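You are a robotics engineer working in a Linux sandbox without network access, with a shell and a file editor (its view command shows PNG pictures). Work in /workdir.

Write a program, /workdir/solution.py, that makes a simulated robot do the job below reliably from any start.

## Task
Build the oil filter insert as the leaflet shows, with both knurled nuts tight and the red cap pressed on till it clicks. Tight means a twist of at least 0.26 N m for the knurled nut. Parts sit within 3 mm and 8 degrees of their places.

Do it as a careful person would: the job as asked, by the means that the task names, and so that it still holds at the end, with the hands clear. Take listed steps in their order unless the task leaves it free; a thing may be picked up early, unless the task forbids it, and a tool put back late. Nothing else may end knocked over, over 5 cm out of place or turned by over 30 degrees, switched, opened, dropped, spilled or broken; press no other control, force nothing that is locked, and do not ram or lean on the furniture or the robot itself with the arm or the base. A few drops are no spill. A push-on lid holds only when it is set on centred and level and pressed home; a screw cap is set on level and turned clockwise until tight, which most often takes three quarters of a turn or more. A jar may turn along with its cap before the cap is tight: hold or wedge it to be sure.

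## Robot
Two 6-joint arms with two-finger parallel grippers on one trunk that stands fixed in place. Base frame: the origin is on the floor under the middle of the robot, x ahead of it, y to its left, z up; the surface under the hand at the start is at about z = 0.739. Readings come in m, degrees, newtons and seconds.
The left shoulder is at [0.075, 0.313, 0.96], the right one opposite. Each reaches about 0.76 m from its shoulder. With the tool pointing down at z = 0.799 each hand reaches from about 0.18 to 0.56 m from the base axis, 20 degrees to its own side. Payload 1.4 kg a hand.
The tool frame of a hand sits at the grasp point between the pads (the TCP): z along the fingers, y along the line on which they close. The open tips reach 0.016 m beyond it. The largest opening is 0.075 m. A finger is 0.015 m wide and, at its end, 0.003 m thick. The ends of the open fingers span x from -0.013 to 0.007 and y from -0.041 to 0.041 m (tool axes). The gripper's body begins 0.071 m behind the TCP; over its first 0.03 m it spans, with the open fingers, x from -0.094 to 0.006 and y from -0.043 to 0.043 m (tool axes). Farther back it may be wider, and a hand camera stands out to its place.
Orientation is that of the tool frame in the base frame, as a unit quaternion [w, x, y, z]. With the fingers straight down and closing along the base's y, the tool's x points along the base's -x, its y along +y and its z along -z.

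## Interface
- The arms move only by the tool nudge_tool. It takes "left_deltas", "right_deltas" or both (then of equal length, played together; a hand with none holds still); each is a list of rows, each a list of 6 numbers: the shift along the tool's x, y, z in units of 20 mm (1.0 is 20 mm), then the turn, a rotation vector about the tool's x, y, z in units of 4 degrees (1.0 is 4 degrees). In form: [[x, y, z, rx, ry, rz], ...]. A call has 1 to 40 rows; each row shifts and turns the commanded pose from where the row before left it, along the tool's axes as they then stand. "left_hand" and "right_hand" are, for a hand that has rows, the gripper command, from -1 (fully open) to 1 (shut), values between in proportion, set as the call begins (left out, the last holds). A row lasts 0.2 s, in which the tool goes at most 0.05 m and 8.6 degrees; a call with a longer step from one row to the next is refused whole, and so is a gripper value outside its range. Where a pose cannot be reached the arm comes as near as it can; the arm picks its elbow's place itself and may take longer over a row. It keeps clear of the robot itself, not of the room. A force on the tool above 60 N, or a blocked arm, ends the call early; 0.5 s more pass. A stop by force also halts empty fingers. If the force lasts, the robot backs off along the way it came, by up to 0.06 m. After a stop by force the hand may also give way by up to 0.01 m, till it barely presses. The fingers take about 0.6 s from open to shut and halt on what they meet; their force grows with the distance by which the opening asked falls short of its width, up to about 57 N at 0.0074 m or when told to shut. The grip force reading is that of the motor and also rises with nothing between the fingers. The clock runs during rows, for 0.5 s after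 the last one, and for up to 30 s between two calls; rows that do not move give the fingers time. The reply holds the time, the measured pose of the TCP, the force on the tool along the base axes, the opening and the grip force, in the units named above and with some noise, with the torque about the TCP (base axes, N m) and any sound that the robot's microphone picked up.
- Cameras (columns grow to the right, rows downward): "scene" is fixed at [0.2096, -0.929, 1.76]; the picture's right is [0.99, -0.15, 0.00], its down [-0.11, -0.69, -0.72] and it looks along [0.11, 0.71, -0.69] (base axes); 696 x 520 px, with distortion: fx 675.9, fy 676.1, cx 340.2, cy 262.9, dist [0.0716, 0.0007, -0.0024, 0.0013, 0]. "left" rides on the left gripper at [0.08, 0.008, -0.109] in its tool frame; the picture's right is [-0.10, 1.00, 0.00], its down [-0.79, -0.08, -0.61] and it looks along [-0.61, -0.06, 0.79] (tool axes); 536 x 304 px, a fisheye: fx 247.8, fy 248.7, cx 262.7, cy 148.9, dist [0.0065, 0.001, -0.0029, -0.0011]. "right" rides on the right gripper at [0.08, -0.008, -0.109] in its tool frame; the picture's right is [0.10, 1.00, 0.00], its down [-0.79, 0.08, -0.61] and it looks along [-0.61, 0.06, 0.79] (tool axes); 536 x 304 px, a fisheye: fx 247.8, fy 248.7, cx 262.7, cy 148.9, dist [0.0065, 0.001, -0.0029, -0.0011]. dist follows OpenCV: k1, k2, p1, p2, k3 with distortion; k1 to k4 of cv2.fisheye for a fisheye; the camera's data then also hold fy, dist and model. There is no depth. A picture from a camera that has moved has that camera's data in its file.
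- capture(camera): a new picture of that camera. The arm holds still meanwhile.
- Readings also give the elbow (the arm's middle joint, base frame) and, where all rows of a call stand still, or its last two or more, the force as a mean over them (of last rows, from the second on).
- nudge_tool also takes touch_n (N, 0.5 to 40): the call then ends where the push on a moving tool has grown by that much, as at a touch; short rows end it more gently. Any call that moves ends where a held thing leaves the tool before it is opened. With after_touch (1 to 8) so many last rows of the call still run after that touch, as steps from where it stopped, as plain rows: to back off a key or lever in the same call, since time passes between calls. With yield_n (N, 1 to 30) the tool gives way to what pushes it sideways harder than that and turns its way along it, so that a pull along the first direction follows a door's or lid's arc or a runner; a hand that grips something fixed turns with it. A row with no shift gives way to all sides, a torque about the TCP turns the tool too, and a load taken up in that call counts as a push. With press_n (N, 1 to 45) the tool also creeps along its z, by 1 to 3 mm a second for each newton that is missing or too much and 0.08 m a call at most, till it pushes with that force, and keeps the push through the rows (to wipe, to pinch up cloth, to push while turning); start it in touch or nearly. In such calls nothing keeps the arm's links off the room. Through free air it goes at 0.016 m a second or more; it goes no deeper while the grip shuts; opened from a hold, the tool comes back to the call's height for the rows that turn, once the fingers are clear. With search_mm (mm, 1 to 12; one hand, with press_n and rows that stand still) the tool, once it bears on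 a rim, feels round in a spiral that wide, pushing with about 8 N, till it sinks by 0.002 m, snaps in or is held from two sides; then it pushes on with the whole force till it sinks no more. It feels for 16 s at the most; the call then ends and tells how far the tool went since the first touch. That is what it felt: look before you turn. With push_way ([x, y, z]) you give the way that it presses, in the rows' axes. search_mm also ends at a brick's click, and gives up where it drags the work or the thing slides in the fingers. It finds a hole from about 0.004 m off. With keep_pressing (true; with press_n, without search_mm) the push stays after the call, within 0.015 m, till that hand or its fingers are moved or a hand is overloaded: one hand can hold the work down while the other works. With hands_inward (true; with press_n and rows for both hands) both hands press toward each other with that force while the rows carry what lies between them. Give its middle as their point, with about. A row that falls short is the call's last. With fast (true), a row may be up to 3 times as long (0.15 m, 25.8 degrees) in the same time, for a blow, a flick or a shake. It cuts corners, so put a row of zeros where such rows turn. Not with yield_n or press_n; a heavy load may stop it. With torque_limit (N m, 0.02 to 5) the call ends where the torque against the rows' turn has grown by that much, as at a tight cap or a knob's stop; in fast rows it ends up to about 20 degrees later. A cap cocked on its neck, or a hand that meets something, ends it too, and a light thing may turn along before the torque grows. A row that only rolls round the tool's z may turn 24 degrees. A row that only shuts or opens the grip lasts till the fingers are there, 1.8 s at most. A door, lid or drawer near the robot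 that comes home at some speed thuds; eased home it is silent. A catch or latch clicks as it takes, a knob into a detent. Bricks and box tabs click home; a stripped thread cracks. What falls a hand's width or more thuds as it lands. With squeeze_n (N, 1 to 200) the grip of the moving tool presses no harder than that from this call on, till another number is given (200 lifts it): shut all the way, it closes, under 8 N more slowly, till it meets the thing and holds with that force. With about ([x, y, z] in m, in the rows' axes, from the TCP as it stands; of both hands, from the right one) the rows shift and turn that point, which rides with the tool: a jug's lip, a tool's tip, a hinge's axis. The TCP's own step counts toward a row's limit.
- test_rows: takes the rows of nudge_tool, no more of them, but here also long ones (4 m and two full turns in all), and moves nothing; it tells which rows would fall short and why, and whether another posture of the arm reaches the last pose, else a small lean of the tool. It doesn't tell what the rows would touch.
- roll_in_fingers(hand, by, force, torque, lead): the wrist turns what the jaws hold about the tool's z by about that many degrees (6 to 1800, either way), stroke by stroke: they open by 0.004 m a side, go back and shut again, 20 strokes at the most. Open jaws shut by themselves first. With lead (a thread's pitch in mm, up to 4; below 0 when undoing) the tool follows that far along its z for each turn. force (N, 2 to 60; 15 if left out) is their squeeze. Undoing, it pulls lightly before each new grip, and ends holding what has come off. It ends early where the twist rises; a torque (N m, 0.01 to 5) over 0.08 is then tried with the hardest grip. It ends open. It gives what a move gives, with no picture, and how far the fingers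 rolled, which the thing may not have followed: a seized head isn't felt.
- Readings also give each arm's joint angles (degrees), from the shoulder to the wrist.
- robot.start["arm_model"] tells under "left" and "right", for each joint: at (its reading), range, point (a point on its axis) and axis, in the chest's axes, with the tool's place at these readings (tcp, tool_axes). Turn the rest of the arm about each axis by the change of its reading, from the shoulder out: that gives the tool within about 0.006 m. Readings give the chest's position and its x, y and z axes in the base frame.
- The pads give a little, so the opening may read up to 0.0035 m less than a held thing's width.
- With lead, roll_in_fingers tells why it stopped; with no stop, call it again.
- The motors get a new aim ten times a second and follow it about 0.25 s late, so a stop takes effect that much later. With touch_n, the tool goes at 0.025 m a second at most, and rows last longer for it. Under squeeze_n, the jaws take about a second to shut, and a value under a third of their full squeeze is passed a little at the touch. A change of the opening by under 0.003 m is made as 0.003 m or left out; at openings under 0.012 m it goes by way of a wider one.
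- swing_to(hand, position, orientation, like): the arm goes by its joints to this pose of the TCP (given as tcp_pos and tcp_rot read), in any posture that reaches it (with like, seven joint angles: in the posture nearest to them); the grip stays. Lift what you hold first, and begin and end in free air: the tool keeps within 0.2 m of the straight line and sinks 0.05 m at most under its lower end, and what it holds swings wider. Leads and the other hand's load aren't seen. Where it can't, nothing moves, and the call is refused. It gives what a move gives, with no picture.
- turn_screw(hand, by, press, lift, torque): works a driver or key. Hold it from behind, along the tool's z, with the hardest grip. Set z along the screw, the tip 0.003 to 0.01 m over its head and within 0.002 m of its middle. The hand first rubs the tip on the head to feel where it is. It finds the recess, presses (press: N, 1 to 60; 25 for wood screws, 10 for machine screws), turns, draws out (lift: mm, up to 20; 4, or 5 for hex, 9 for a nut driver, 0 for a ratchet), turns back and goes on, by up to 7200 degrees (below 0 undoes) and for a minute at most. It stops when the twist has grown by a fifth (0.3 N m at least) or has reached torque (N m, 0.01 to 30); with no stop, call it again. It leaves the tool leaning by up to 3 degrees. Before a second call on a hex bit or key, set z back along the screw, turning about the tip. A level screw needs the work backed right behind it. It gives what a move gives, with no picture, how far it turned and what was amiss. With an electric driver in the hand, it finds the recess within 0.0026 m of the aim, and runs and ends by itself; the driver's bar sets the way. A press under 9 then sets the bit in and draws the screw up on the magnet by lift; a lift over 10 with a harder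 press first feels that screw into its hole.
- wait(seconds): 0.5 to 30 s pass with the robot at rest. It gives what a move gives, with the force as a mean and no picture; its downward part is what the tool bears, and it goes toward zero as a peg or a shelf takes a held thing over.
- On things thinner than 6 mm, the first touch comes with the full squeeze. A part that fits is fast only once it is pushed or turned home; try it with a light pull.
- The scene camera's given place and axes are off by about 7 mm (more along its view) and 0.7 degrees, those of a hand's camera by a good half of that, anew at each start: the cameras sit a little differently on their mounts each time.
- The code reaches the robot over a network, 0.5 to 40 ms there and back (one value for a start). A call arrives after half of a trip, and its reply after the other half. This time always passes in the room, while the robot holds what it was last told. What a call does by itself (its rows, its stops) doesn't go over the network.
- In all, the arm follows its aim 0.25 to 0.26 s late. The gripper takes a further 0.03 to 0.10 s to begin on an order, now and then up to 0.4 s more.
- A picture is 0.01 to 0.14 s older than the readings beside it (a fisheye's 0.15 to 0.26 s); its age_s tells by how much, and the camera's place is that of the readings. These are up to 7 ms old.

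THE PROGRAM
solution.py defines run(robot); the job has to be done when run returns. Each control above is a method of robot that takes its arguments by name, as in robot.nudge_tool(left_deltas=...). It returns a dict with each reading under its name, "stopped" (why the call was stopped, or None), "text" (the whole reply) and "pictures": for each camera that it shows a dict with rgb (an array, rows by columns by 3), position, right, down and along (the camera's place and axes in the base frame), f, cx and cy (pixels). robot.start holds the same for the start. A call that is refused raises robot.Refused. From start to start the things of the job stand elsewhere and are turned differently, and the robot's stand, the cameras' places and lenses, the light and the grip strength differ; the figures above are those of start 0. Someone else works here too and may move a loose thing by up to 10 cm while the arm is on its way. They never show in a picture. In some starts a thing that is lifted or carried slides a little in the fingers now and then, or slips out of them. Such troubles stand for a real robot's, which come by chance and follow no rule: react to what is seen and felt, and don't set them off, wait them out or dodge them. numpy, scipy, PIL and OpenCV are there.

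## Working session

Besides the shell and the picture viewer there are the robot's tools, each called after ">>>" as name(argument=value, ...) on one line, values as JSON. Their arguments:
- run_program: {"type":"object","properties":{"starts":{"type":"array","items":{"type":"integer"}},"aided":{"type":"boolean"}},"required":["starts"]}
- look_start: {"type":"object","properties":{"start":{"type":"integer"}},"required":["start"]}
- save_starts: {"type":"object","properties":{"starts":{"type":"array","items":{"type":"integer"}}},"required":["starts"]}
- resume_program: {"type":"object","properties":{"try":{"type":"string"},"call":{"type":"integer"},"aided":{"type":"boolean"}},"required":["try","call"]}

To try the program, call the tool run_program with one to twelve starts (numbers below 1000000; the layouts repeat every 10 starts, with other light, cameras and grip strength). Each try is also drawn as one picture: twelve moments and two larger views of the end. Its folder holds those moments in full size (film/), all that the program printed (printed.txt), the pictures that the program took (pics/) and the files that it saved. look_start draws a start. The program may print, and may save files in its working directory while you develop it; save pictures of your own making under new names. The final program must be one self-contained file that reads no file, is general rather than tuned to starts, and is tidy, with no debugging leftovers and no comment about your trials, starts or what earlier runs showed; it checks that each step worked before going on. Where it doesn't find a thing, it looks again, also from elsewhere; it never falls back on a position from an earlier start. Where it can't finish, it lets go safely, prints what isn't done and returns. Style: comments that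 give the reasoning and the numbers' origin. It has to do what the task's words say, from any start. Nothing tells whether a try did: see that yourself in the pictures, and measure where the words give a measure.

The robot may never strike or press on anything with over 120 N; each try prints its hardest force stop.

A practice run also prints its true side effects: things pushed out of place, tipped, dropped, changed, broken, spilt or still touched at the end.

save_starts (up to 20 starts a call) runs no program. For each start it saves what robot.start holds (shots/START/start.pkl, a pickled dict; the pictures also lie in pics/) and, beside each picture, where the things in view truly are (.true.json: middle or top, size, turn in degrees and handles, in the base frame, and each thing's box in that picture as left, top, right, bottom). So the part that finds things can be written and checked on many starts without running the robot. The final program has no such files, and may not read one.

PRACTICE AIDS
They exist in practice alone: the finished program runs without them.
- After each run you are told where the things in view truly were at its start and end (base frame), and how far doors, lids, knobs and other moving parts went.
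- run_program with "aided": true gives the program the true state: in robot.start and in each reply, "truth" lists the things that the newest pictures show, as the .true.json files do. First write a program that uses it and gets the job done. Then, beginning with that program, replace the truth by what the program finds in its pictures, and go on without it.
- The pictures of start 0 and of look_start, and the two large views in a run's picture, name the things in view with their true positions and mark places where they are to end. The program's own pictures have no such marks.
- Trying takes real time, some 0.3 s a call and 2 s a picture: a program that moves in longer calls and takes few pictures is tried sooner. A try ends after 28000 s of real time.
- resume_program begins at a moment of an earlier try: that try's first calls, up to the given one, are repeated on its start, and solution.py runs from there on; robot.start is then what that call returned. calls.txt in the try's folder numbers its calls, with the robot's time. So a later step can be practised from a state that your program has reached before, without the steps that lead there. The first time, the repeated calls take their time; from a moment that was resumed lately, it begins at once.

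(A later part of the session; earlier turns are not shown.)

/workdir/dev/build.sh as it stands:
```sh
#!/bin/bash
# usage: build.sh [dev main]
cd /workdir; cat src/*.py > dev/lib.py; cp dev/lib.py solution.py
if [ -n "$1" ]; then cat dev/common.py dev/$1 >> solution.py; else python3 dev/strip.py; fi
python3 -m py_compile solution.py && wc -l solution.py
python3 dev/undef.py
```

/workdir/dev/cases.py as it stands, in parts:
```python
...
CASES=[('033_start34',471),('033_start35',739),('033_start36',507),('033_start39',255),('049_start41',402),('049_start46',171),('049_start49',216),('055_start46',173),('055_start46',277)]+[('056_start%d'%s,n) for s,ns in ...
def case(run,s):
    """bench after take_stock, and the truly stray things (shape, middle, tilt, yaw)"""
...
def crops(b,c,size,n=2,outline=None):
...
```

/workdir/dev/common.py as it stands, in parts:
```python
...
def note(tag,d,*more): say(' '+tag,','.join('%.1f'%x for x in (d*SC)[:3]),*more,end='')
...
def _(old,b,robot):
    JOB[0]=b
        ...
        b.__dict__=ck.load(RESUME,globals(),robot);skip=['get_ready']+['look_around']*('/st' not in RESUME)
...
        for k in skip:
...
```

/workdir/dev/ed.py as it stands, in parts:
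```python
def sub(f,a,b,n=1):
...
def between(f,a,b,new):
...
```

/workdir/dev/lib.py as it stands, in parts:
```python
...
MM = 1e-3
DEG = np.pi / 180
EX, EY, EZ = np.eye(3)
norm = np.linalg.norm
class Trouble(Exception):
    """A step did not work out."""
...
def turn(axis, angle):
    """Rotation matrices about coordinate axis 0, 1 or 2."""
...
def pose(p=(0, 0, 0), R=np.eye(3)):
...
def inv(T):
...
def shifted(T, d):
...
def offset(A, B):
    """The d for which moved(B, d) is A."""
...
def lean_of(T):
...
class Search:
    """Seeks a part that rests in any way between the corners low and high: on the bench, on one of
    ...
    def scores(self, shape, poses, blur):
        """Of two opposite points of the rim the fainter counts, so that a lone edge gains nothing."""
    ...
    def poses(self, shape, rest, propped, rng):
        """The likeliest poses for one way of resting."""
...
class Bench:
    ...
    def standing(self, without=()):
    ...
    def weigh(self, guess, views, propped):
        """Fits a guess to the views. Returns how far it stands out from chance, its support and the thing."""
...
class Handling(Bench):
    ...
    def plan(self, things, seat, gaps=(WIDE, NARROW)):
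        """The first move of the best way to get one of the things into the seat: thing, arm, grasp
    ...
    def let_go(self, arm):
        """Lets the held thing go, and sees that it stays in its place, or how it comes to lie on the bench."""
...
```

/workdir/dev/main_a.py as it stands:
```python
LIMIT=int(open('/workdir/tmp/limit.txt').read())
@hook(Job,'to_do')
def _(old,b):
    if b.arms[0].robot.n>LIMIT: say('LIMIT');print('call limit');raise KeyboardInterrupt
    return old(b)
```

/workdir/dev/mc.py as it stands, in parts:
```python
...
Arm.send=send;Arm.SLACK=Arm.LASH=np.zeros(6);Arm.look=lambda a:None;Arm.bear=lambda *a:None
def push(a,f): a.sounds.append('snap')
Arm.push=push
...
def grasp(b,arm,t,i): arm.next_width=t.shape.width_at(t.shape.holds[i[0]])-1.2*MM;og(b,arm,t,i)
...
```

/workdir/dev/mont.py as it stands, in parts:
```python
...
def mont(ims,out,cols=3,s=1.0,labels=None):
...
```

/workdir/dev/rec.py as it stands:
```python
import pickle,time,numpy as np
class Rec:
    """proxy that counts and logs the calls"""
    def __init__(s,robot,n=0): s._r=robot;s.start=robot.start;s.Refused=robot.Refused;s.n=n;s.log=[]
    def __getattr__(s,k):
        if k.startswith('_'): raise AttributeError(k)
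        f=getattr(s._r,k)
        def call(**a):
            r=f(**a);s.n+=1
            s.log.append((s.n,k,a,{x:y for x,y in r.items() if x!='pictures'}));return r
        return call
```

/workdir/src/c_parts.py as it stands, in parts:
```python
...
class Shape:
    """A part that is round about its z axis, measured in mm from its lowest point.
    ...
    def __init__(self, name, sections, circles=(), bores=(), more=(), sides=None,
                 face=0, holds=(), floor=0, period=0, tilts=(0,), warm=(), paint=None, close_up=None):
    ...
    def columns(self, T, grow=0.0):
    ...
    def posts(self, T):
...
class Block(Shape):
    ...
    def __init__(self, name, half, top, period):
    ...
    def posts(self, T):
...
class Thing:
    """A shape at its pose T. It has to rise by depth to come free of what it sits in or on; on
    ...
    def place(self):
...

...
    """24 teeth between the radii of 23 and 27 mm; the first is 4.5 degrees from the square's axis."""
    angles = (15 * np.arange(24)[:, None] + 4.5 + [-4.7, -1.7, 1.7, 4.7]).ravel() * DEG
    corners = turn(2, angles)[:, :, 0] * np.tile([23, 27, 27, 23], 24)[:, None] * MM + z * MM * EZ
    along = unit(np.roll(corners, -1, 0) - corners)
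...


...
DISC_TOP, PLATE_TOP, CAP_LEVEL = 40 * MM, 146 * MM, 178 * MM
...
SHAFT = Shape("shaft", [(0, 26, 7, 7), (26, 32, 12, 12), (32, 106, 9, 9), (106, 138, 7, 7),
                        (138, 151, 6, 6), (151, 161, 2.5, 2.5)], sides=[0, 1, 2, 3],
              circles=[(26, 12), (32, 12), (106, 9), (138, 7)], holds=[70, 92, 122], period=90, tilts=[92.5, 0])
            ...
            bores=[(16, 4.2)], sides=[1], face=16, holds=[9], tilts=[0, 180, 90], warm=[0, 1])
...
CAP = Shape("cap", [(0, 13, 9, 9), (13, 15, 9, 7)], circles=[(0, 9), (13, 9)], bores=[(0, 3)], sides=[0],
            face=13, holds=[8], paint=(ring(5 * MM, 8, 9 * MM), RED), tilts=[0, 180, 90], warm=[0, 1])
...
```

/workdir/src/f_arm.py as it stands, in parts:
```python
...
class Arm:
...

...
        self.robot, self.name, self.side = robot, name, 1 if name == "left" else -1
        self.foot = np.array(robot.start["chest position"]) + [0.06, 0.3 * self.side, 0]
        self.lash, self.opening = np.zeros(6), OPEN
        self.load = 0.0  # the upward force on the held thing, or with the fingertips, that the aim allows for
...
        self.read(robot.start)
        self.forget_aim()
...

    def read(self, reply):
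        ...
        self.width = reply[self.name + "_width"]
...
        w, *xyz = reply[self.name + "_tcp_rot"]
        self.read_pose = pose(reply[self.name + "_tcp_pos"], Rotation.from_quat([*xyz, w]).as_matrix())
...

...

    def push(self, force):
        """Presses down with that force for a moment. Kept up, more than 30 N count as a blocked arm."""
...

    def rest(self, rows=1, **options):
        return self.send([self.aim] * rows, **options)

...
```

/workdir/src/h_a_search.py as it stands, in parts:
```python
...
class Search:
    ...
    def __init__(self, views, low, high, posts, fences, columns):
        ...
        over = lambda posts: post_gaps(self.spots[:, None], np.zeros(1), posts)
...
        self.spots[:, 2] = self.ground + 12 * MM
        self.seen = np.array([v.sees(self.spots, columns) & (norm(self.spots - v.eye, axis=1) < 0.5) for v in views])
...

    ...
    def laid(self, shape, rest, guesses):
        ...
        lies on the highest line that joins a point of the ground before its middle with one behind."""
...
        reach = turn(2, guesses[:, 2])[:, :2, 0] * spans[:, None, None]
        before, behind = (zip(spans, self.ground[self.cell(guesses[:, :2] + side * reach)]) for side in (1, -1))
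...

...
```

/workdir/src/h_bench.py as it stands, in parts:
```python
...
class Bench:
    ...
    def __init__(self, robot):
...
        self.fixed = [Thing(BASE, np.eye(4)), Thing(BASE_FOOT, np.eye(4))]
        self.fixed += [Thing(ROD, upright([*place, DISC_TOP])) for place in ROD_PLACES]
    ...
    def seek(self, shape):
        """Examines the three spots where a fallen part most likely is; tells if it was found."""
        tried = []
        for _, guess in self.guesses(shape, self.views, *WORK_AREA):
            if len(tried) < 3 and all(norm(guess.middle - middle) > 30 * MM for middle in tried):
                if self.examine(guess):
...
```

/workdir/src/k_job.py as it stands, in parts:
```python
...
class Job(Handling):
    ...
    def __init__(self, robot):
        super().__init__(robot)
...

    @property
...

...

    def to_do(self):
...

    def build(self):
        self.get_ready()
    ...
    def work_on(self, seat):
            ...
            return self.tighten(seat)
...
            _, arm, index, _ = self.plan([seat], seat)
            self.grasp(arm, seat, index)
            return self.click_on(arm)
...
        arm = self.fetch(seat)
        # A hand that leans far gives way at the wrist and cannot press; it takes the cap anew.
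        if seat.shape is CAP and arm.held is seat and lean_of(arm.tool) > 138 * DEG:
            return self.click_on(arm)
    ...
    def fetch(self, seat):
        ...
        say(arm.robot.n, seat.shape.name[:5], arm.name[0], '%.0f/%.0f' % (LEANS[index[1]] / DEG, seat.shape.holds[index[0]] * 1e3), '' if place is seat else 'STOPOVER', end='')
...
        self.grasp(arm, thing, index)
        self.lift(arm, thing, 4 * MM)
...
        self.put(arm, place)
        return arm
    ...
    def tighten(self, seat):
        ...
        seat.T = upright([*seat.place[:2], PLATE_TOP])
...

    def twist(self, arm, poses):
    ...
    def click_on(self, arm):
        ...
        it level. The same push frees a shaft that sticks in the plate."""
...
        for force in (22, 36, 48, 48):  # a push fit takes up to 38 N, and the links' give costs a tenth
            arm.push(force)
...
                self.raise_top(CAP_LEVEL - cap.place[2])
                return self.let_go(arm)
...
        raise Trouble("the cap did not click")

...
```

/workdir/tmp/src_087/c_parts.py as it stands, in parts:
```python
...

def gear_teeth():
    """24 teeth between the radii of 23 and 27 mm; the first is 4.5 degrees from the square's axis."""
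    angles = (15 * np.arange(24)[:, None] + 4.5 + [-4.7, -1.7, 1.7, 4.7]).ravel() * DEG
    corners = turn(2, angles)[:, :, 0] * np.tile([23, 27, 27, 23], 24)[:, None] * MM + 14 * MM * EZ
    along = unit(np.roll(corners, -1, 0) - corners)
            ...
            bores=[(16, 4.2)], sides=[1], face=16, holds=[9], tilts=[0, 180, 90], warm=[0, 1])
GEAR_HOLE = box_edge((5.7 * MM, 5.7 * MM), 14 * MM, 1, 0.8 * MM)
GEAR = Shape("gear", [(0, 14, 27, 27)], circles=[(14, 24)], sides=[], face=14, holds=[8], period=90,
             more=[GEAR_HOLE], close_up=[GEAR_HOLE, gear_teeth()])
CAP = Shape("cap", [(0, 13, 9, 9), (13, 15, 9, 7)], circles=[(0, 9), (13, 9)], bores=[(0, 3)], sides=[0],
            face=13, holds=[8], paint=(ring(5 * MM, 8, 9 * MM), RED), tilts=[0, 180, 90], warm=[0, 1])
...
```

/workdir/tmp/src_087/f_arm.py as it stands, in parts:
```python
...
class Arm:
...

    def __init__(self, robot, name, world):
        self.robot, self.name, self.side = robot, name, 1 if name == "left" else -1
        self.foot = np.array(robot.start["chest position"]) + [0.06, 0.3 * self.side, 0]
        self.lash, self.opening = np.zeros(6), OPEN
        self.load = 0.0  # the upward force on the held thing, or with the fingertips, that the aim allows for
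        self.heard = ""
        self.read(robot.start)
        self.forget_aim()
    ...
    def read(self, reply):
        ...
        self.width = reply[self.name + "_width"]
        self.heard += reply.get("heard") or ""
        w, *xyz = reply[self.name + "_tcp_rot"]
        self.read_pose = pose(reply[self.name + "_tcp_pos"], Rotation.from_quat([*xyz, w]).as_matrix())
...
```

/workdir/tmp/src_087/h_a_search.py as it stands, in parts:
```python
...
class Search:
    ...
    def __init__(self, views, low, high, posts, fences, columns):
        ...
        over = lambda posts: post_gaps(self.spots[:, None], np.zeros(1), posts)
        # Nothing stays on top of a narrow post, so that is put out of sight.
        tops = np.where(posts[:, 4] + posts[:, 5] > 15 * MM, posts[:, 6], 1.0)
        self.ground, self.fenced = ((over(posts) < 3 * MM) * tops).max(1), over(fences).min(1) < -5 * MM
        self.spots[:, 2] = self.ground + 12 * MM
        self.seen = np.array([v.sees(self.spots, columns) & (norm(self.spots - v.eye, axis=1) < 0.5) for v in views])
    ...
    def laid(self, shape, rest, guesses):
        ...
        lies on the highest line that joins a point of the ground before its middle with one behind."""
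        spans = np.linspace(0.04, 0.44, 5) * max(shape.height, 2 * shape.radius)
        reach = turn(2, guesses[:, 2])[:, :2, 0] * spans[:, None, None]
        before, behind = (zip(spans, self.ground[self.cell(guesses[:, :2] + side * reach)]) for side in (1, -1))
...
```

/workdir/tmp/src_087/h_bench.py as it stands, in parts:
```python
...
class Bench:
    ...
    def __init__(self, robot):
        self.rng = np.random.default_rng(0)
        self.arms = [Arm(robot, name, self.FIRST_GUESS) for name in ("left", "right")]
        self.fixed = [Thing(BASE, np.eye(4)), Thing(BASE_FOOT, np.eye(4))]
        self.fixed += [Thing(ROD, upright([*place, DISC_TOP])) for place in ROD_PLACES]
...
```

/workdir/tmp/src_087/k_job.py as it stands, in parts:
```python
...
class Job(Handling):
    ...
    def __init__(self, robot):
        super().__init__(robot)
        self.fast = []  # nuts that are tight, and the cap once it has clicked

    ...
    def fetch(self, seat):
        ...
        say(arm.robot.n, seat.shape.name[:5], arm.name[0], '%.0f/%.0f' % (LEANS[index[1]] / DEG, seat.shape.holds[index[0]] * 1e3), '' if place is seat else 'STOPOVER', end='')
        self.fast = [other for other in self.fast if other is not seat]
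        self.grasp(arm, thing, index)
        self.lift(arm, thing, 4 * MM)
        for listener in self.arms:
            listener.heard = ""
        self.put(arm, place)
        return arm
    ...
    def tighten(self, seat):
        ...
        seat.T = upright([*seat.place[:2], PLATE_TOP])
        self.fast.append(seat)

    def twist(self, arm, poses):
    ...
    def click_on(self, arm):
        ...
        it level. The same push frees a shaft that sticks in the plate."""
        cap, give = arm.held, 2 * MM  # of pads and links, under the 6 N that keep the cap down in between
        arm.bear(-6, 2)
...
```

```bash
cd /workdir/dev; cp -r ../src ../tmp/src_087; cat > e1.py <<'E'
from ed import *
# sounds
sub('src/f_arm.py','''    def __init__(self, robot, name, world):
        self.robot, self.name, self.side = robot, name, 1 if name == "left" else -1
''','''    def __init__(self, robot, name, world, sounds):
        self.robot, self.name, self.side = robot, name, 1 if name == "left" else -1
''')
sub('src/f_arm.py','''        self.heard = ""
''','''        self.sounds = sounds  # both arms add to this list what the microphone picks up
''')
sub('src/f_arm.py','''        self.heard += reply.get("heard") or ""
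''','''        self.sounds += reply["heard"].split(", ") if reply.get("heard") else []
''')
sub('src/h_bench.py','''        self.rng = np.random.default_rng(0)
        self.arms = [Arm(robot, name, self.FIRST_GUESS) for name in ("left", "right")]
''','''        self.rng, self.sounds = np.random.default_rng(0), []
        self.arms = [Arm(robot, name, self.FIRST_GUESS, self.sounds) for name in ("left", "right")]
''')
between('src/f_arm.py','    def push(self, force):','    def rest(self','''    def push(self, force):
        """Presses down with that force for a moment. Kept up, more than 30 N count as a blocked arm."""
        unloaded, self.load = self.aim - self.strain(self.q), -force
        peak, self.load = unloaded + self.strain(self.q), 0.0
        self.send(self.rows_to(self.aim, peak) + [peak] + self.rows_to(peak, unloaded))

''')
between('src/k_job.py','        self.fast = []  #','    def build(self)','''        self.tight = []  # the nuts that are

    @property
    def clicked(self):
        """The cap snaps as it goes on, and pops if it comes off again."""
        return [sound for sound in self.sounds if sound in ("snap", "pop")][-1:] == ["snap"]

    def is_fast(self, seat):
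        if seat.shape is CAP:
            return self.clicked and seat.place[2] < CAP_LEVEL + 4 * MM
        return seat.shape is not NUT or seat in self.tight

    def to_do(self):
        return [seat for seat in self.seats if seat not in self.things or not self.is_fast(seat)]

''')
sub('src/k_job.py','''        if seat in self.things:
            _, arm, index, _ = self.plan([seat], seat)
            self.grasp(arm, seat, index)
            return self.click_on(arm)
''','''        if seat in self.things and self.clicked:  # then it is the shaft that sits too high
            _, arm, index, _ = self.plan([seat], seat)
            self.grasp(arm, seat, index)
            return self.click_on(arm)
        if seat in self.things:  # a cap that has not clicked may be cocked, so it is set on anew
            self.things[self.things.index(seat)] = Thing(CAP, seat.T, seat.depth)
''')
sub('src/k_job.py','''        self.fast = [other for other in self.fast if other is not seat]
''','''        self.tight = [other for other in self.tight if other is not seat]
''')
sub('src/k_job.py','''        for listener in self.arms:
            listener.heard = ""
''','''        self.sounds.clear()
''')
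sub('src/k_job.py','''        self.fast.append(seat)
''','''        self.tight.append(seat)
''')
between('src/k_job.py','        cap, give = arm.held','        raise Trouble("the cap did not click")','''        cap = arm.held
        for force in (22, 36, 48, 48):  # a push fit takes up to 38 N, and the links' give costs a tenth
            arm.push(force)
            self.raise_top(arm.carried[2, 3] - cap.place[2])
            note(str(force), offset(arm.carried, pose(CAP_LEVEL * EZ)), *self.sounds)
            if self.is_fast(cap) and force > PRESS:
                self.raise_top(CAP_LEVEL - cap.place[2])
                return self.let_go(arm)
            arm.glide(shifted(cap.T, -MM * EZ) @ inv(arm.grip))
''')
# gear on its teeth
sub('src/c_parts.py','''GEAR_HOLE = box_edge((5.7 * MM, 5.7 * MM), 14 * MM, 1, 0.8 * MM)
GEAR = Shape("gear", [(0, 14, 27, 27)], circles=[(14, 24)], sides=[], face=14, holds=[8], period=90,
             more=[GEAR_HOLE], close_up=[GEAR_HOLE, gear_teeth()])
''','''GEAR_HOLE = [box_edge((5.7 * MM, 5.7 * MM), z * MM, 1, 0.8 * MM) for z in (0, 14)]
GEAR = Shape("gear", [(0, 14, 27, 27)], circles=[(0, 24), (14, 24)], sides=[], face=14, holds=[8], period=90,
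             tilts=[0, 90], more=GEAR_HOLE, close_up=[*GEAR_HOLE, gear_teeth(0), gear_teeth(14)])
''')
sub('src/c_parts.py','def gear_teeth():','def gear_teeth(z):')
sub('src/c_parts.py','[:, None] * MM + 14 * MM * EZ','[:, None] * MM + z * MM * EZ')
sub('src/h_a_search.py','''        # Nothing stays on top of a narrow post, so that is put out of sight.
        tops = np.where(posts[:, 4] + posts[:, 5] > 15 * MM, posts[:, 6], 1.0)
        self.ground, self.fenced = ((over(posts) < 3 * MM) * tops).max(1), over(fences).min(1) < -5 * MM
''','''        tops, self.fenced = (over(posts) < 3 * MM) * posts[:, 6], over(fences).min(1) < -5 * MM
        # Nothing stays on top of a tall narrow post, so that is put out of sight.
        broad = tops[:, posts[:, 4] + posts[:, 5] > 15 * MM]
        self.ground = np.where(tops.max(1) > broad.max(1) + 20 * MM, 1.0, tops.max(1))
''')
sub('src/h_a_search.py','''        spans = np.linspace(0.04, 0.44, 5) * max(shape.height, 2 * shape.radius)
''','''        spans = np.linspace(0.04, 0.44, 5) * (shape.height if abs(rest[2, 2]) < 0.9 else 2 * shape.radius)
''')
sub('dev/common.py','''        b.__dict__.setdefault('tried',[])
        for a in b.arms: a.read(robot.start)''','''        b.__dict__.setdefault('tried',[]);b.__dict__.setdefault('sounds',[]);b.__dict__.setdefault('tight',[s for s in b.__dict__.get('fast',[]) if s.shape is NUT])
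        for a in b.arms: a.sounds=b.sounds;a.read(robot.start)''')
sub('dev/mc.py',"a.heard='snap'","a.sounds.append('snap')")
E
python3 e1.py && ./build.sh main_a.py; grep -n "def circle_edge" -A8 ../src/b_vision.py; grep -n "def box_edge" -A8 ../src/b_vision.py; grep -n "fast" mc.py sv.py | cut -c1-200
cat > t113.py <<'E'
from cases import *
import sys
CASES.append(('087_start91',855))
for k in map(int,sys.argv[1:]):
    b,odd=case(*CASES[k])
    for shape in sorted({x[0] for x in odd},key=lambda s:s.name):
        C=[x for x in odd if x[0] is shape];t0=time.time();tried=[];out=[]
        for s,g in b.guesses(shape,b.views,*WORK_AREA):
            if len(tried)<3 and all(norm(g.middle-m)>.03 for m in tried):
                tried.append(g.middle);out.append('%.0fmm/%.0fdeg/%.0f'%(min(norm(g.middle-x[1]) for x in C)*1e3,lean_of(g.T)/DEG,s*100))
        print(k,shape.name,[x[2] for x in C],*out,'%.0fs'%(time.time()-t0),flush=True)
E
python3 t113.py 27
```

```text
2254 solution.py
ATTR? fit any 1733
102:def circle_edge(radius, z, centre=(0, 0), brighter=0, pitch=2 * MM):
103-    out = ring(1.0, int(np.clip(2 * np.pi * radius / pitch, 12, 90)))
104-    return np.c_[out * radius + [*centre, z], np.cross(EZ, out), out, np.full(len(out), brighter)]
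105-
106-
107-def line_edge(a, b, out, brighter=0, pitch=2.5 * MM):
108-    a, b = np.asarray(a, float), np.asarray(b, float)
109-    count = int(np.clip(norm(b - a) / pitch, 2, 30))
110-    t = (np.arange(count)[:, None] + 0.5) / count
114:def box_edge(half, z, brighter=0, pitch=2.5 * MM):
115-    corners = np.array([[1, 1, 0], [-1, 1, 0], [-1, -1, 0], [1, -1, 0], [1, 1, 0]]) * [*half, 0] + z * EZ
116-    return np.vstack([line_edge(a, b, np.cross(unit(b - a), EZ), brighter, pitch)
117-                      for a, b in zip(corners, corners[1:])])
118-
119-
120-def carried(T, outline):
121-    R = T[:3, :3].T
122-    return np.c_[apply(T, outline[:, :3]), outline[:, 3:6] @ R, outline[:, 6:9] @ R, outline[:, 9]]
mc.py:26:    b.go_near(arm,T,2*(NUT.radius+NARROW+MM));arm.approach(T,(14,5));arm.trace(upright(nut.place,np.linspace(f,l,9))@g);arm.trace(upright(nut.place,np.linspace(l,f,9))@g);b.withdraw(arm);b.fa
27 gear [90] 1mm/89deg/71 467mm/23deg/58 466mm/124deg/54 10s
```

```bash
cd /workdir/dev; sed -i 's/b\.fast/b.tight/g' mc.py; head -12 sv.py | cut -c1-200; mkdir -p ../old; cp sv.py ck.py cases.py t113.py rec.py ../old/ 2>/dev/null; cat ../tmp/src_087/*.py > ../old/lib.py; export OMP_NUM_THREADS=1 OPENBLAS_NUM_THREADS=1; (timeout 560 python3 t113.py $(seq 0 26) > ../tmp/new.txt 2>&1 &) ; cd ../old; PYTHONPATH=/workdir/old:/workdir/dev timeout 560 python3 t113.py $(seq 0 26) > ../tmp/old.txt 2>&1; sleep 10; paste -d'|' ../tmp/old.txt <(cut -d']' -f2 ../tmp/new.txt) | cut -c1-200
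```

```text
import os;os.environ['OMP_NUM_THREADS']='1'
import lib,time,pickle
from lib import *
from mont import mont
np.set_printoptions(precision=2,suppress=True,linewidth=200)
SC=np.r_[[1e3]*3,[1/DEG]*3]
def load(s):
    d=pickle.load(open(f'/workdir/runs/009_start{s}/survey.pkl','rb'))
    V=[View(*v) for v in d['views']];M=[]
    for m in d['models']:
        a=ArmModel.__new__(ArmModel);a.__dict__=m;M.append(a)
    F=[np.array([.06,.3,.96]),np.array([.06,-.3,.96])];a,b=M[0].stand[:3,3],M[1].stand[:3,3]
Traceback (most recent call last):|
  File "/workdir/old/t113.py", line 1, in <module>|
    from cases import *|
  File "/workdir/old/cases.py", line 1, in <module>|
    from sv import *|
  File "/workdir/old/sv.py", line 2, in <module>|
    import lib,time,pickle|
  File "/workdir/old/lib.py", line 16, in <module>|
    import cv2|
ModuleNotFoundError: No module named 'cv2'|
```

```bash
cd /workdir/old; echo $PYTHONPATH; cp ../dev/mont.py .; export OMP_NUM_THREADS=1 OPENBLAS_NUM_THREADS=1; timeout 560 python3 t113.py $(seq 0 26) > ../tmp/old.txt 2>&1; sleep 5; paste -d'|' ../tmp/old.txt <(cut -d']' -f2 ../tmp/new.txt) | cut -c1-200
```

```text
0 bush [0] 0mm/1deg/87 483mm/60deg/46 465mm/101deg/46 18s| 0mm/1deg/85 470mm/99deg/48 473mm/91deg/38 17s
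0 shaft [92] 12mm/89deg/53 19mm/90deg/49 839mm/52deg/56 12s| 16mm/103deg/52 431mm/4deg/42 614mm/136deg/50 11s
1 bush [68] 9mm/72deg/56 495mm/12deg/51 477mm/83deg/36 18s| 3mm/71deg/59 499mm/12deg/46 106mm/102deg/40 18s
1 candle [90, 90] 6mm/90deg/72 68mm/97deg/45 527mm/40deg/51 12s| 6mm/90deg/72 83mm/98deg/45 533mm/37deg/51 11s
1 cap [0] 80mm/21deg/0 370mm/24deg/0 218mm/92deg/0 13s| 80mm/21deg/0 219mm/86deg/0 158mm/87deg/0 13s
1 shaft [92] 5mm/92deg/52 188mm/3deg/41 30mm/95deg/39 12s| 6mm/91deg/53 188mm/3deg/41 488mm/36deg/49 12s
1 top plate [173] 18mm/7deg/0 7s| 624mm/34deg/36 18mm/7deg/0 7s
2 bush [68] 3mm/68deg/74 388mm/16deg/56 375mm/92deg/50 18s| 3mm/68deg/74 389mm/17deg/55 380mm/58deg/46 19s
3 bush [68] 0mm/68deg/78 523mm/14deg/50 503mm/79deg/42 18s| 0mm/68deg/79 523mm/14deg/50 214mm/164deg/61 19s
3 shaft [92] 9mm/92deg/68 44mm/87deg/64 49mm/96deg/52 11s| 4mm/91deg/62 31mm/90deg/57 50mm/104deg/52 11s
4 candle [90] 7mm/86deg/62 459mm/3deg/38 25mm/55deg/43 11s| 8mm/86deg/63 593mm/41deg/54 460mm/3deg/38 11s
5 bush [90] 4mm/90deg/70 496mm/16deg/51 513mm/90deg/44 18s| 4mm/90deg/69 497mm/16deg/51 508mm/68deg/49 17s
6 bush [25] 1mm/24deg/84 304mm/159deg/30 19s| 1mm/24deg/84 304mm/160deg/28 18s
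7 bush [90] 3mm/89deg/63 451mm/15deg/51 483mm/82deg/47 17s| 3mm/89deg/63 450mm/15deg/51 149mm/162deg/32 18s
8 shaft [92] 5mm/96deg/56 399mm/94deg/45 287mm/91deg/43 10s| 4mm/95deg/57 398mm/94deg/44 480mm/95deg/41 12s
9 candle [0] 3mm/0deg/88 690mm/107deg/60 205mm/87deg/40 11s| 3mm/0deg/88 685mm/96deg/48 698mm/63deg/53 11s
10 top plate [10] 1mm/10deg/92 7s| 1mm/10deg/92 6s
11 shaft [0] 2mm/0deg/78 496mm/38deg/61 549mm/113deg/59 11s| 2mm/0deg/78 500mm/38deg/66 537mm/63deg/59 11s
12 candle [102] 4mm/102deg/76 203mm/106deg/60 273mm/92deg/42 10s| 4mm/102deg/76 203mm/106deg/60 228mm/67deg/57 11s
13 cap [0] 1mm/1deg/92 482mm/91deg/0 11s| 1mm/1deg/92 482mm/91deg/0 12s
14 bush [76] 5mm/75deg/73 491mm/69deg/39 528mm/70deg/38 16s| 5mm/75deg/73 492mm/67deg/36 275mm/70deg/26 16s
15 shaft [0] 5mm/0deg/81 189mm/46deg/55 354mm/91deg/43 11s| 5mm/0deg/81 128mm/44deg/58 409mm/94deg/42 11s
16 candle [0] 5mm/0deg/82 116mm/45deg/52 263mm/131deg/50 10s| 5mm/0deg/82 167mm/97deg/53 601mm/69deg/56 10s
17 gear [138] 359mm/35deg/26 503mm/44deg/35 448mm/30deg/33 5s| 438mm/86deg/36 304mm/20deg/44 357mm/39deg/28 9s
18 cap [0] 1mm/1deg/94 480mm/95deg/39 335mm/166deg/0 12s| 1mm/1deg/94 480mm/90deg/0 12s
19 bush [68] 11mm/69deg/73 305mm/101deg/47 323mm/175deg/22 18s| 11mm/69deg/73 311mm/67deg/48 298mm/83deg/42 18s
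20 candle [0, 90, 0, 0] 18mm/90deg/65 36mm/59deg/50 50mm/34deg/46 11s| 18mm/90deg/65 52mm/51deg/48 60mm/37deg/44 11s
21 bush [68] 4mm/68deg/68 514mm/83deg/43 506mm/122deg/48 17s| 4mm/68deg/66 501mm/76deg/47 514mm/77deg/43 18s
22 bush [90] 3mm/89deg/79 601mm/13deg/53 623mm/79deg/47 17s| 3mm/89deg/79 602mm/13deg/53 628mm/74deg/49 17s
23 shaft [0] 3mm/0deg/74 747mm/64deg/62 479mm/101deg/51 9s| 3mm/0deg/74 717mm/93deg/48 749mm/63deg/58 11s
24 bush [0] 1mm/0deg/88 197mm/177deg/29 16s| 1mm/0deg/87 509mm/64deg/51 196mm/175deg/30 16s
25 bush [25] 527mm/118deg/57 456mm/66deg/52 524mm/68deg/49 16s| 506mm/68deg/57 456mm/67deg/54 522mm/82deg/50 16s
25 shaft [29] 434mm/88deg/47 455mm/142deg/55 420mm/58deg/54 10s| 454mm/98deg/46 394mm/58deg/56 445mm/143deg/55 10s
```

```bash
cd /workdir/dev; rm -rf ../old; cat > t112.py <<'E'
from cases import *
ims=[]
for k in (17,25):
    b,odd=case(*CASES[k])
    print(CASES[k],[(x[0].name,(x[1]*1e3).round(),x[2:]) for x in odd])
    ims+=crops(b,odd[0][1],.22,4)
ims=[cv2.resize(i,None,fx=1.5,fy=1.5) for i in ims]
mont(ims,'../tmp/m.png',4,labels=list(range(8)))
E
python3 t112.py
```

```text
('056_start53', 1002) [('gear', array([-15., -40., 170.]), (138, 85.0))]
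('056_start58', 667) [('bush', array([ 0., -3., 48.]), (25, -28.0)), ('shaft', array([ 10., -34., 110.]), (29, 77.0))]
```

View /workdir/tmp/m.png

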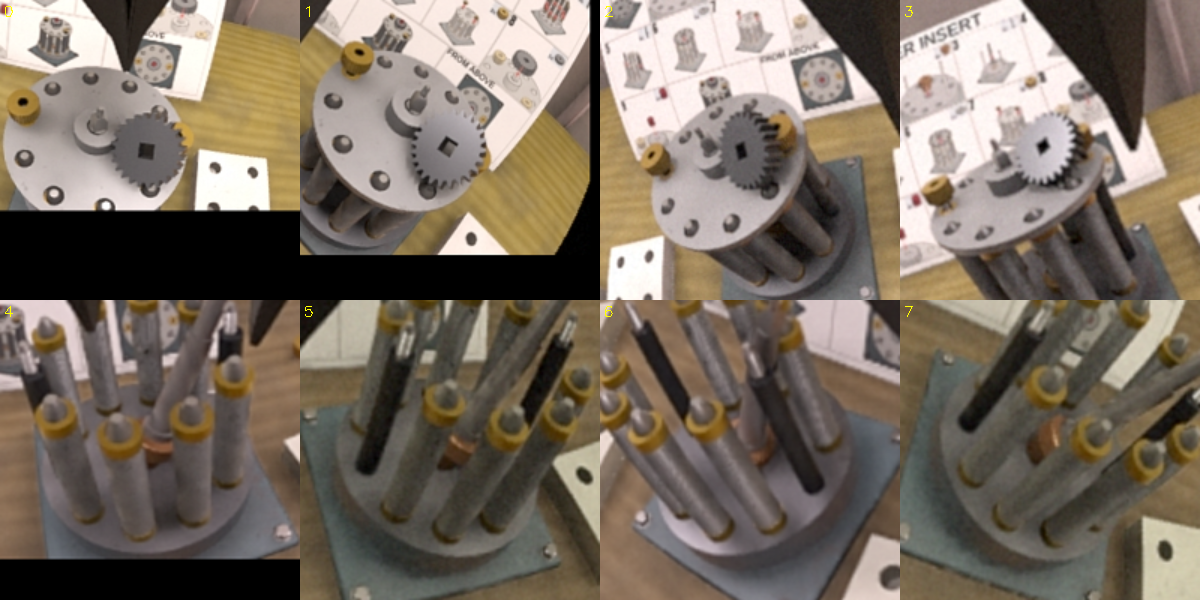

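```bash
cd /workdir/dev; cat > t114.py <<'E'
from cases import *
b,odd=case(*CASES[17]);c=odd[0][1]
print([(t.shape.name[:5],(t.place*1e3).round()) for t in b.things if t.shape in(NUT,PLATE,SHAFT)])
for r in (.09,.09,.02):
    m=c[:2]*(r<.05);t0=time.time()
    G=b.guesses(GEAR,b.views,m-r,m+r)
    print(r,['%.0fmm/%.0fdeg/%.0f'%(norm(g.middle-c)*1e3,lean_of(g.T)/DEG,s*100) for s,g in G[:6]],time.time()-t0)
# true pose score
posts=np.vstack([t.shape.posts(t.T) for t in b.standing()])
S=Search(b.views,(-.09,-.09),(.09,.09),posts,b.fences,b.columns())
yaw=np.arange(0,360,10)*DEG
P=pose(np.tile(c,(36,1)),turn(2,yaw)@turn(1,42*DEG))@pose(-7*MM*EZ)
for blur in (2.5,1.5,.8,.5):
    sc=S.scores(GEAR,P,blur);print(blur,sc.max(),yaw[sc.argmax()]/DEG, 'found',[S.scores(GEAR,S.poses(GEAR,rest,1,b.rng),blur).max().round(3) for rest in GEAR.rests])
print([(round(y/DEG),round(b.weigh(Thing(GEAR,T),b.views,1)[1],2)) for y,T in zip(yaw[::2],P[::2])])
E
python3 t114.py
```

```text
[('shaft', array([ 0.,  0., 26.])), ('top p', array([  0.,   0., 140.])), ('nut', array([  0.,  60., 152.])), ('nut', array([ -0., -60., 152.]))]
0.09 ['1mm/138deg/85', '1mm/139deg/84', '13mm/93deg/38', '14mm/90deg/37', '182mm/105deg/46', '174mm/59deg/45'] 8.33513593673706
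0.09 ['1mm/43deg/78', '1mm/43deg/79', '3mm/132deg/57', '6mm/135deg/46', '12mm/93deg/42', '13mm/87deg/39'] 7.7865142822265625
0.02 ['1mm/138deg/85', '1mm/43deg/78', '2mm/135deg/71', '1mm/138deg/77', '2mm/133deg/58', '1mm/139deg/67'] 7.440092325210571
2.5 0.1237662 140.0 found [np.float32(0.17), np.float32(0.171)]
1.5 0.14930812 160.0 found [np.float32(0.226), np.float32(0.23)]
0.8 0.16151053 160.0 found [np.float32(0.207), np.float32(0.213)]
0.5 0.16465944 160.0 found [np.float32(0.234), np.float32(0.232)]
[(0, 0.31), (20, 0.31), (40, 0.3), (60, 0.33), (80, 0.42), (100, 0.37), (120, 0.42), (140, 0.79), (160, 0.79), (180, 0.79), (200, 0.62), (220, 0.43), (240, 0.4), (260, 0.39), (280, 0.29), (300, 0.28), (320, 0.28), (340, 0.23)]
```

```bash
cd /workdir/dev; cat > e1.py <<'E'
from ed import *
sub('src/h_bench.py','''        tried = []
        for _, guess in self.guesses(shape, self.views, *WORK_AREA):
''','''        # On the base a part can come to rest in the most ways, so that gets a search of its own.
        tried, on_base = [], [guess for _, guess in self.guesses(shape, self.views, (-0.1, -0.1), (0.1, 0.1))[:3]]
        for _, guess in self.guesses(shape, self.views, *WORK_AREA, on_base):
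''')
E
python3 e1.py; echo 087_start91/tr805 > ../tmp/resume.txt; ./build.sh main_a.py
```

```text
2255 solution.py
ATTR? fit any 1734
```

>>> resume_program(try="087_start91", call=805, aided=true)

```text
start 91: the program ran to its end; ended at 3093 s after 715 calls; force stops 0; side effects: none; picture: runs/088_start91/film.png
truly, at the start (base frame, m): filter candle middle [0.487, 0.209, 0.806], turned -94.0 degrees; filter candle middle [0.543, 0.205, 0.806], turned -94.0 degrees; filter candle middle [0.484, 0.153, 0.806], turned -94.0 degrees; filter candle middle [0.54, 0.149, 0.806], turned -94.0 degrees; filter candle middle [0.498, -0.122, 0.806], turned -103.0 degrees; filter candle middle [0.552, -0.135, 0.806], turned -103.0 degrees; filter candle middle [0.485, -0.177, 0.806], turned -103.0 degrees; filter candle middle [0.54, -0.19, 0.806], turned -103.0 degrees; distance tube middle [0.491, 0.444, 0.816], turned -116.0 degrees; distance tube middle [0.439, 0.34, 0.816], turned -116.0 degrees; bronze bush middle [0.631, 0.158, 0.749], turned -132.0 degrees; drive shaft middle [0.465, 0.392, 0.82], turned -116.0 degrees; top plate middle [0.524, -0.329, 0.745], turned -96.0 degrees; gear wheel middle [0.376, -0.211, 0.741], turned -92.0 degrees; retaining cap middle [0.686, 0.289, 0.742], turned 158.0 degrees; knurled nut middle [0.408, 0.106, 0.742], turned -160.0 degrees
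truly, at the end (base frame, m): filter candle middle [0.555, 0.051, 0.822], turned -87.0 degrees; filter candle middle [0.529, -0.015, 0.822], turned -119.0 degrees; filter candle middle [0.532, 0.022, 0.822], turned -127.0 degrees; filter candle middle [0.626, 0.046, 0.822], turned -145.0 degrees; filter candle middle [0.549, -0.046, 0.822], turned -149.0 degrees; filter candle middle [0.643, -0.023, 0.822], turned -98.0 degrees; filter candle middle [0.645, 0.015, 0.822], turned -37.0 degrees; filter candle middle [0.618, -0.051, 0.822], turned -50.0 degrees; distance tube middle [0.583, -0.059, 0.824], turned -172.0 degrees; distance tube middle [0.591, 0.061, 0.824], turned -174.0 degrees; bronze bush middle [0.583, 0.0, 0.782], turned 66.0 degrees; drive shaft middle [0.6, 0.01, 0.849], turned -133.0 degrees; top plate middle [0.586, -0.001, 0.886], turned -94.0 degrees; gear wheel middle [0.578, -0.006, 0.907], turned 136.0 degrees; retaining cap middle [0.537, 0.004, 0.889], turned 106.0 degrees; knurled nut middle [0.583, -0.06, 0.889], turned -177.0 degrees
Found a stray gear.
Looking again, since the gear is held so that it cannot be set in.
Looking again, since the cap does not come free.
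Looking again, since the cap slipped out of the fingers.
Found a stray gear.
Found a stray cap.
Looking again, since the gear does not sit right in the fingers.
Found a stray gear.
Found a stray cap.
call limit
```

```bash
cd /workdir; cut -c1-900 runs/088_start91/log.txt | sed 's/ found cand[^f]*//g; s/found shaf[^fl]*//g'
```

```text
855 stock 16 seat cap 1.7,0.3,0.1 37 seat gear 1.4,-0.8,-10.6 35 seat nut -0.6,-0.7,1.0 88 seat nut -0.0,0.0,0.4 86 seat top  -1.3,-0.3,0.9 80found cand -57.7,-161.4,-0.4 95 found cap 79.2,295.4,-0.4 93 lacking ['gear']
 sought gear -36.0,-28.4,172.1 87 56 865 gear r -20/8 STOPOVER seen 0.6,0.7,0.1 49 at -0.4,-0.5,-0.8 grip 0.6,0.1,-0.5 46  grip 0.1,-0.3,-0.3 46  grip -0.9,0.2,1.3 91  hover 1.5,-0.1,4.7 caught 0.5,0.4,3.2 end 1.4,0.4,3.7 askew 0.04 sought gear -177.9,-389.7,6.8 0 79 
902 gear r 45/8  seen 0.2,-0.3,0.4 85 at -0.6,-0.0,0.0 grip -0.2,0.3,-0.1 73  grip 1.2,-0.2,0.7 77  square 0.6,0.2,-0.0 -26 67 TROUBLE 918 the gear is held so that it cannot be set in
 grip -0.0,0.1,-0.0 78  hover 0.1,1.9,3.1 end -0.3,0.2,0.2 sought gear -178.4,-390.5,6.8 2 78 987 stock 16 seat gear -1.6,0.3,-5.3 32 seat nut -0.6,-0.4,0.4 83 seat nut -0.2,-0.1,0.4 82 seat top  -0.5,-0.3,-0.3 84found cand -57.8,-161.0,-0.9 97 found gear -179.8,-389.8,-0.0 90 found cap 79.3,295.2,-0.1 92 lacking []
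987 gear r 45/8  seen 2.1,-0.2,0.5 91 at 1.1,-0.4,0.7 grip 0.0,0.3,-0.2 79  grip 0.2,-0.1,-0.2 77  square 0.0,-0.2,0.1 4 58 grip -0.1,0.0,0.1 82  square -0.2,-0.4,-0.1 -6 59 grip 0.1,0.0,-0.2 81  square 0.1,0.8,0.1 6 66 hover 1.5,-0.2,18.7 end 0.8,-1.3,0.4 seen -0.5,0.2,-0.6 82
1022 cap l 45/8  seen -1.0,0.5,-0.2 94 at -0.2,-0.4,1.6 grip 0.2,-0.2,-0.1 73  grip -0.6,-0.1,0.3 79  grip -0.0,0.1,-0.2 78  hover 0.5,-0.1,13.9 end 0.4,0.5,1.0 seen -0.5,0.5,-0.1 88
1049 cap l 45/8  seen 0.3,0.5,-0.1 88 at 0.1,0.8,-0.7 grip -0.3,-0.4,0.3 79  grip -0.1,0.1,0.1 81  hover -0.1,0.5,13.3 end 0.5,0.3,0.1 seen -0.3,0.3,-0.2 86
1072 cap r 45/8  seen -0.7,0.1,-0.3 94 at 0.4,-0.0,2.6 grip -2.3,0.5,-1.3 82  grip -0.1,-0.0,0.2 73  grip -0.0,0.0,0.1 70  grip 0.2,-0.1,-0.2 72  TROUBLE 1093 the cap does not come free
 grip -0.1,0.1,0.1 76  hover -0.1,-0.5,9.5 caught 0.1,-0.6,8.9 end -0.7,-0.0,8.1 grip 0.0,-0.1,0.0 74  grip -0.1,-0.0,0.1 69  grip -0.2,0.0,0.4 68  grip -0.1,0.1,0.1 69 1170 stock 16 seat cap 1.4,0.3,-1.2 35 seat gear 1.4,0.7,-0.2 77 seat nut -0.3,-0.0,0.4 84 seat nut 0.0,0.0,0.2 82found cand -86.1,173.6,-0.1 97 found cap -187.2,-388.4,0.0 65 lacking []
 sought cap -186.1,-388.7,6.9 1 84 1179 cap r 45/8  seen 1.1,0.8,0.6 93 at -0.4,0.3,-0.1 grip -0.2,0.5,-0.0 78  grip -0.2,0.1,0.3 92  hover -0.7,-0.1,12.9 end 0.3,1.2,-0.1 seen -1.8,0.9,-0.2 94
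1202 cap r 50/8  seen -1.3,0.7,-0.4 89 at -1.0,0.5,-2.8 grip 0.1,-0.4,-0.5 70  grip -0.4,0.3,0.6 77  hover 1.0,0.7,15.5 end -0.2,0.2,-0.3 seen -0.4,0.2,-0.1 91
1225 cap l 50/8  seen -0.8,0.8,0.0 90 at 0.5,-0.3,1.4 grip -1.4,-0.2,-1.3 55  grip 0.7,-0.1,-0.4 69  grip -0.2,0.1,0.2 70  hover -0.1,-0.7,13.5 caught 3.2,-2.1,10.1 end 0.2,-0.2,9.4 grip 0.1,-0.1,0.2 67  grip 0.0,0.0,0.0 69  grip -0.2,-0.0,0.1 68  grip -0.1,-0.1,0.1 70  hover 0.7,0.5,12.7 caught 1.4,-1.1,7.6 caught 0.6,0.8,3.4 end -0.4,1.3,1.6 askew 0.36 seen -0.1,0.9,0.1 90
1278 cap l 50/8  seen -0.3,1.1,0.0 86 at -0.9,0.5,1.5 grip -0.9,-0.2,0.0 69  grip -0.3,-0.0,0.5 73  hover -0.2,-0.1,10.9 end 0.6,-0.6,2.4 seen -0.1,0.9,-0.2 90
1301 cap r 45/8  seen -0.6,1.3,-0.5 90 at 0.6,-0.0,1.4 TROUBLE 1311 the cap slipped out of the fingers
1363 stock 16 seat cap -0.2,-0.7,1.8 33 seat gear -0.5,0.0,6.6 22 seat nut -0.7,-0.2,2.0 84 seat nut -0.8,-0.3,3.0 84 seat top  -1.9,-1.4,2.5 58found cand -85.4,173.9,-0.1 95 lacking ['gear', 'cap']
 sought gear -9.4,-7.9,173.1 21 57  sought cap -14.4,-12.3,188.0 22 89 1381 gear r 45/8  seen 0.3,0.9,0.3 87 at -0.1,-0.1,0.8 grip 4.7,1.0,0.0 59  grip 1.6,-0.2,-0.3 48  grip 0.0,-0.2,-0.5 50  square -0.3,0.1,9.8 -16 45 grip 0.2,-0.2,-0.3 50  square 3.0,-0.1,-0.2 -30 51 grip 0.4,-0.4,-0.7 49  square 2.3,-1.0,-9.8 20 38 hover 3.9,2.3,24.0 caught 7.2,4.8,17.3 end 3.9,3.5,20.0 grip -1.0,0.8,-0.2 35  TROUBLE 1420 the gear does not sit right in the fingers
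 grip 0.1,0.3,0.6 49  hover -0.2,-0.9,23.4 caught 1.1,-1.8,20.6 end -3.5,-1.8,18.4 grip -0.0,0.4,0.1 51  grip -0.5,-0.4,0.8 56  grip -0.0,0.2,0.3 57  hover 1.0,1.7,25.0 caught 1.6,-0.9,20.0 end -0.8,-0.0,-1.4 seen 1.3,0.8,0.1 611501 stock 16 seat gear -0.1,-2.7,-0.0 29 seat nut -0.5,-0.3,1.1 86 seat nut -0.0,-0.0,0.9 85 seat top  -0.5,-0.7,0.8 68found cand -85.5,173.6,-0.5 96 lacking ['gear', 'cap']
 sought gear -8.9,-7.3,172.1 19 62  sought cap -50.2,1.5,154.4 92 79 LIMIT
```

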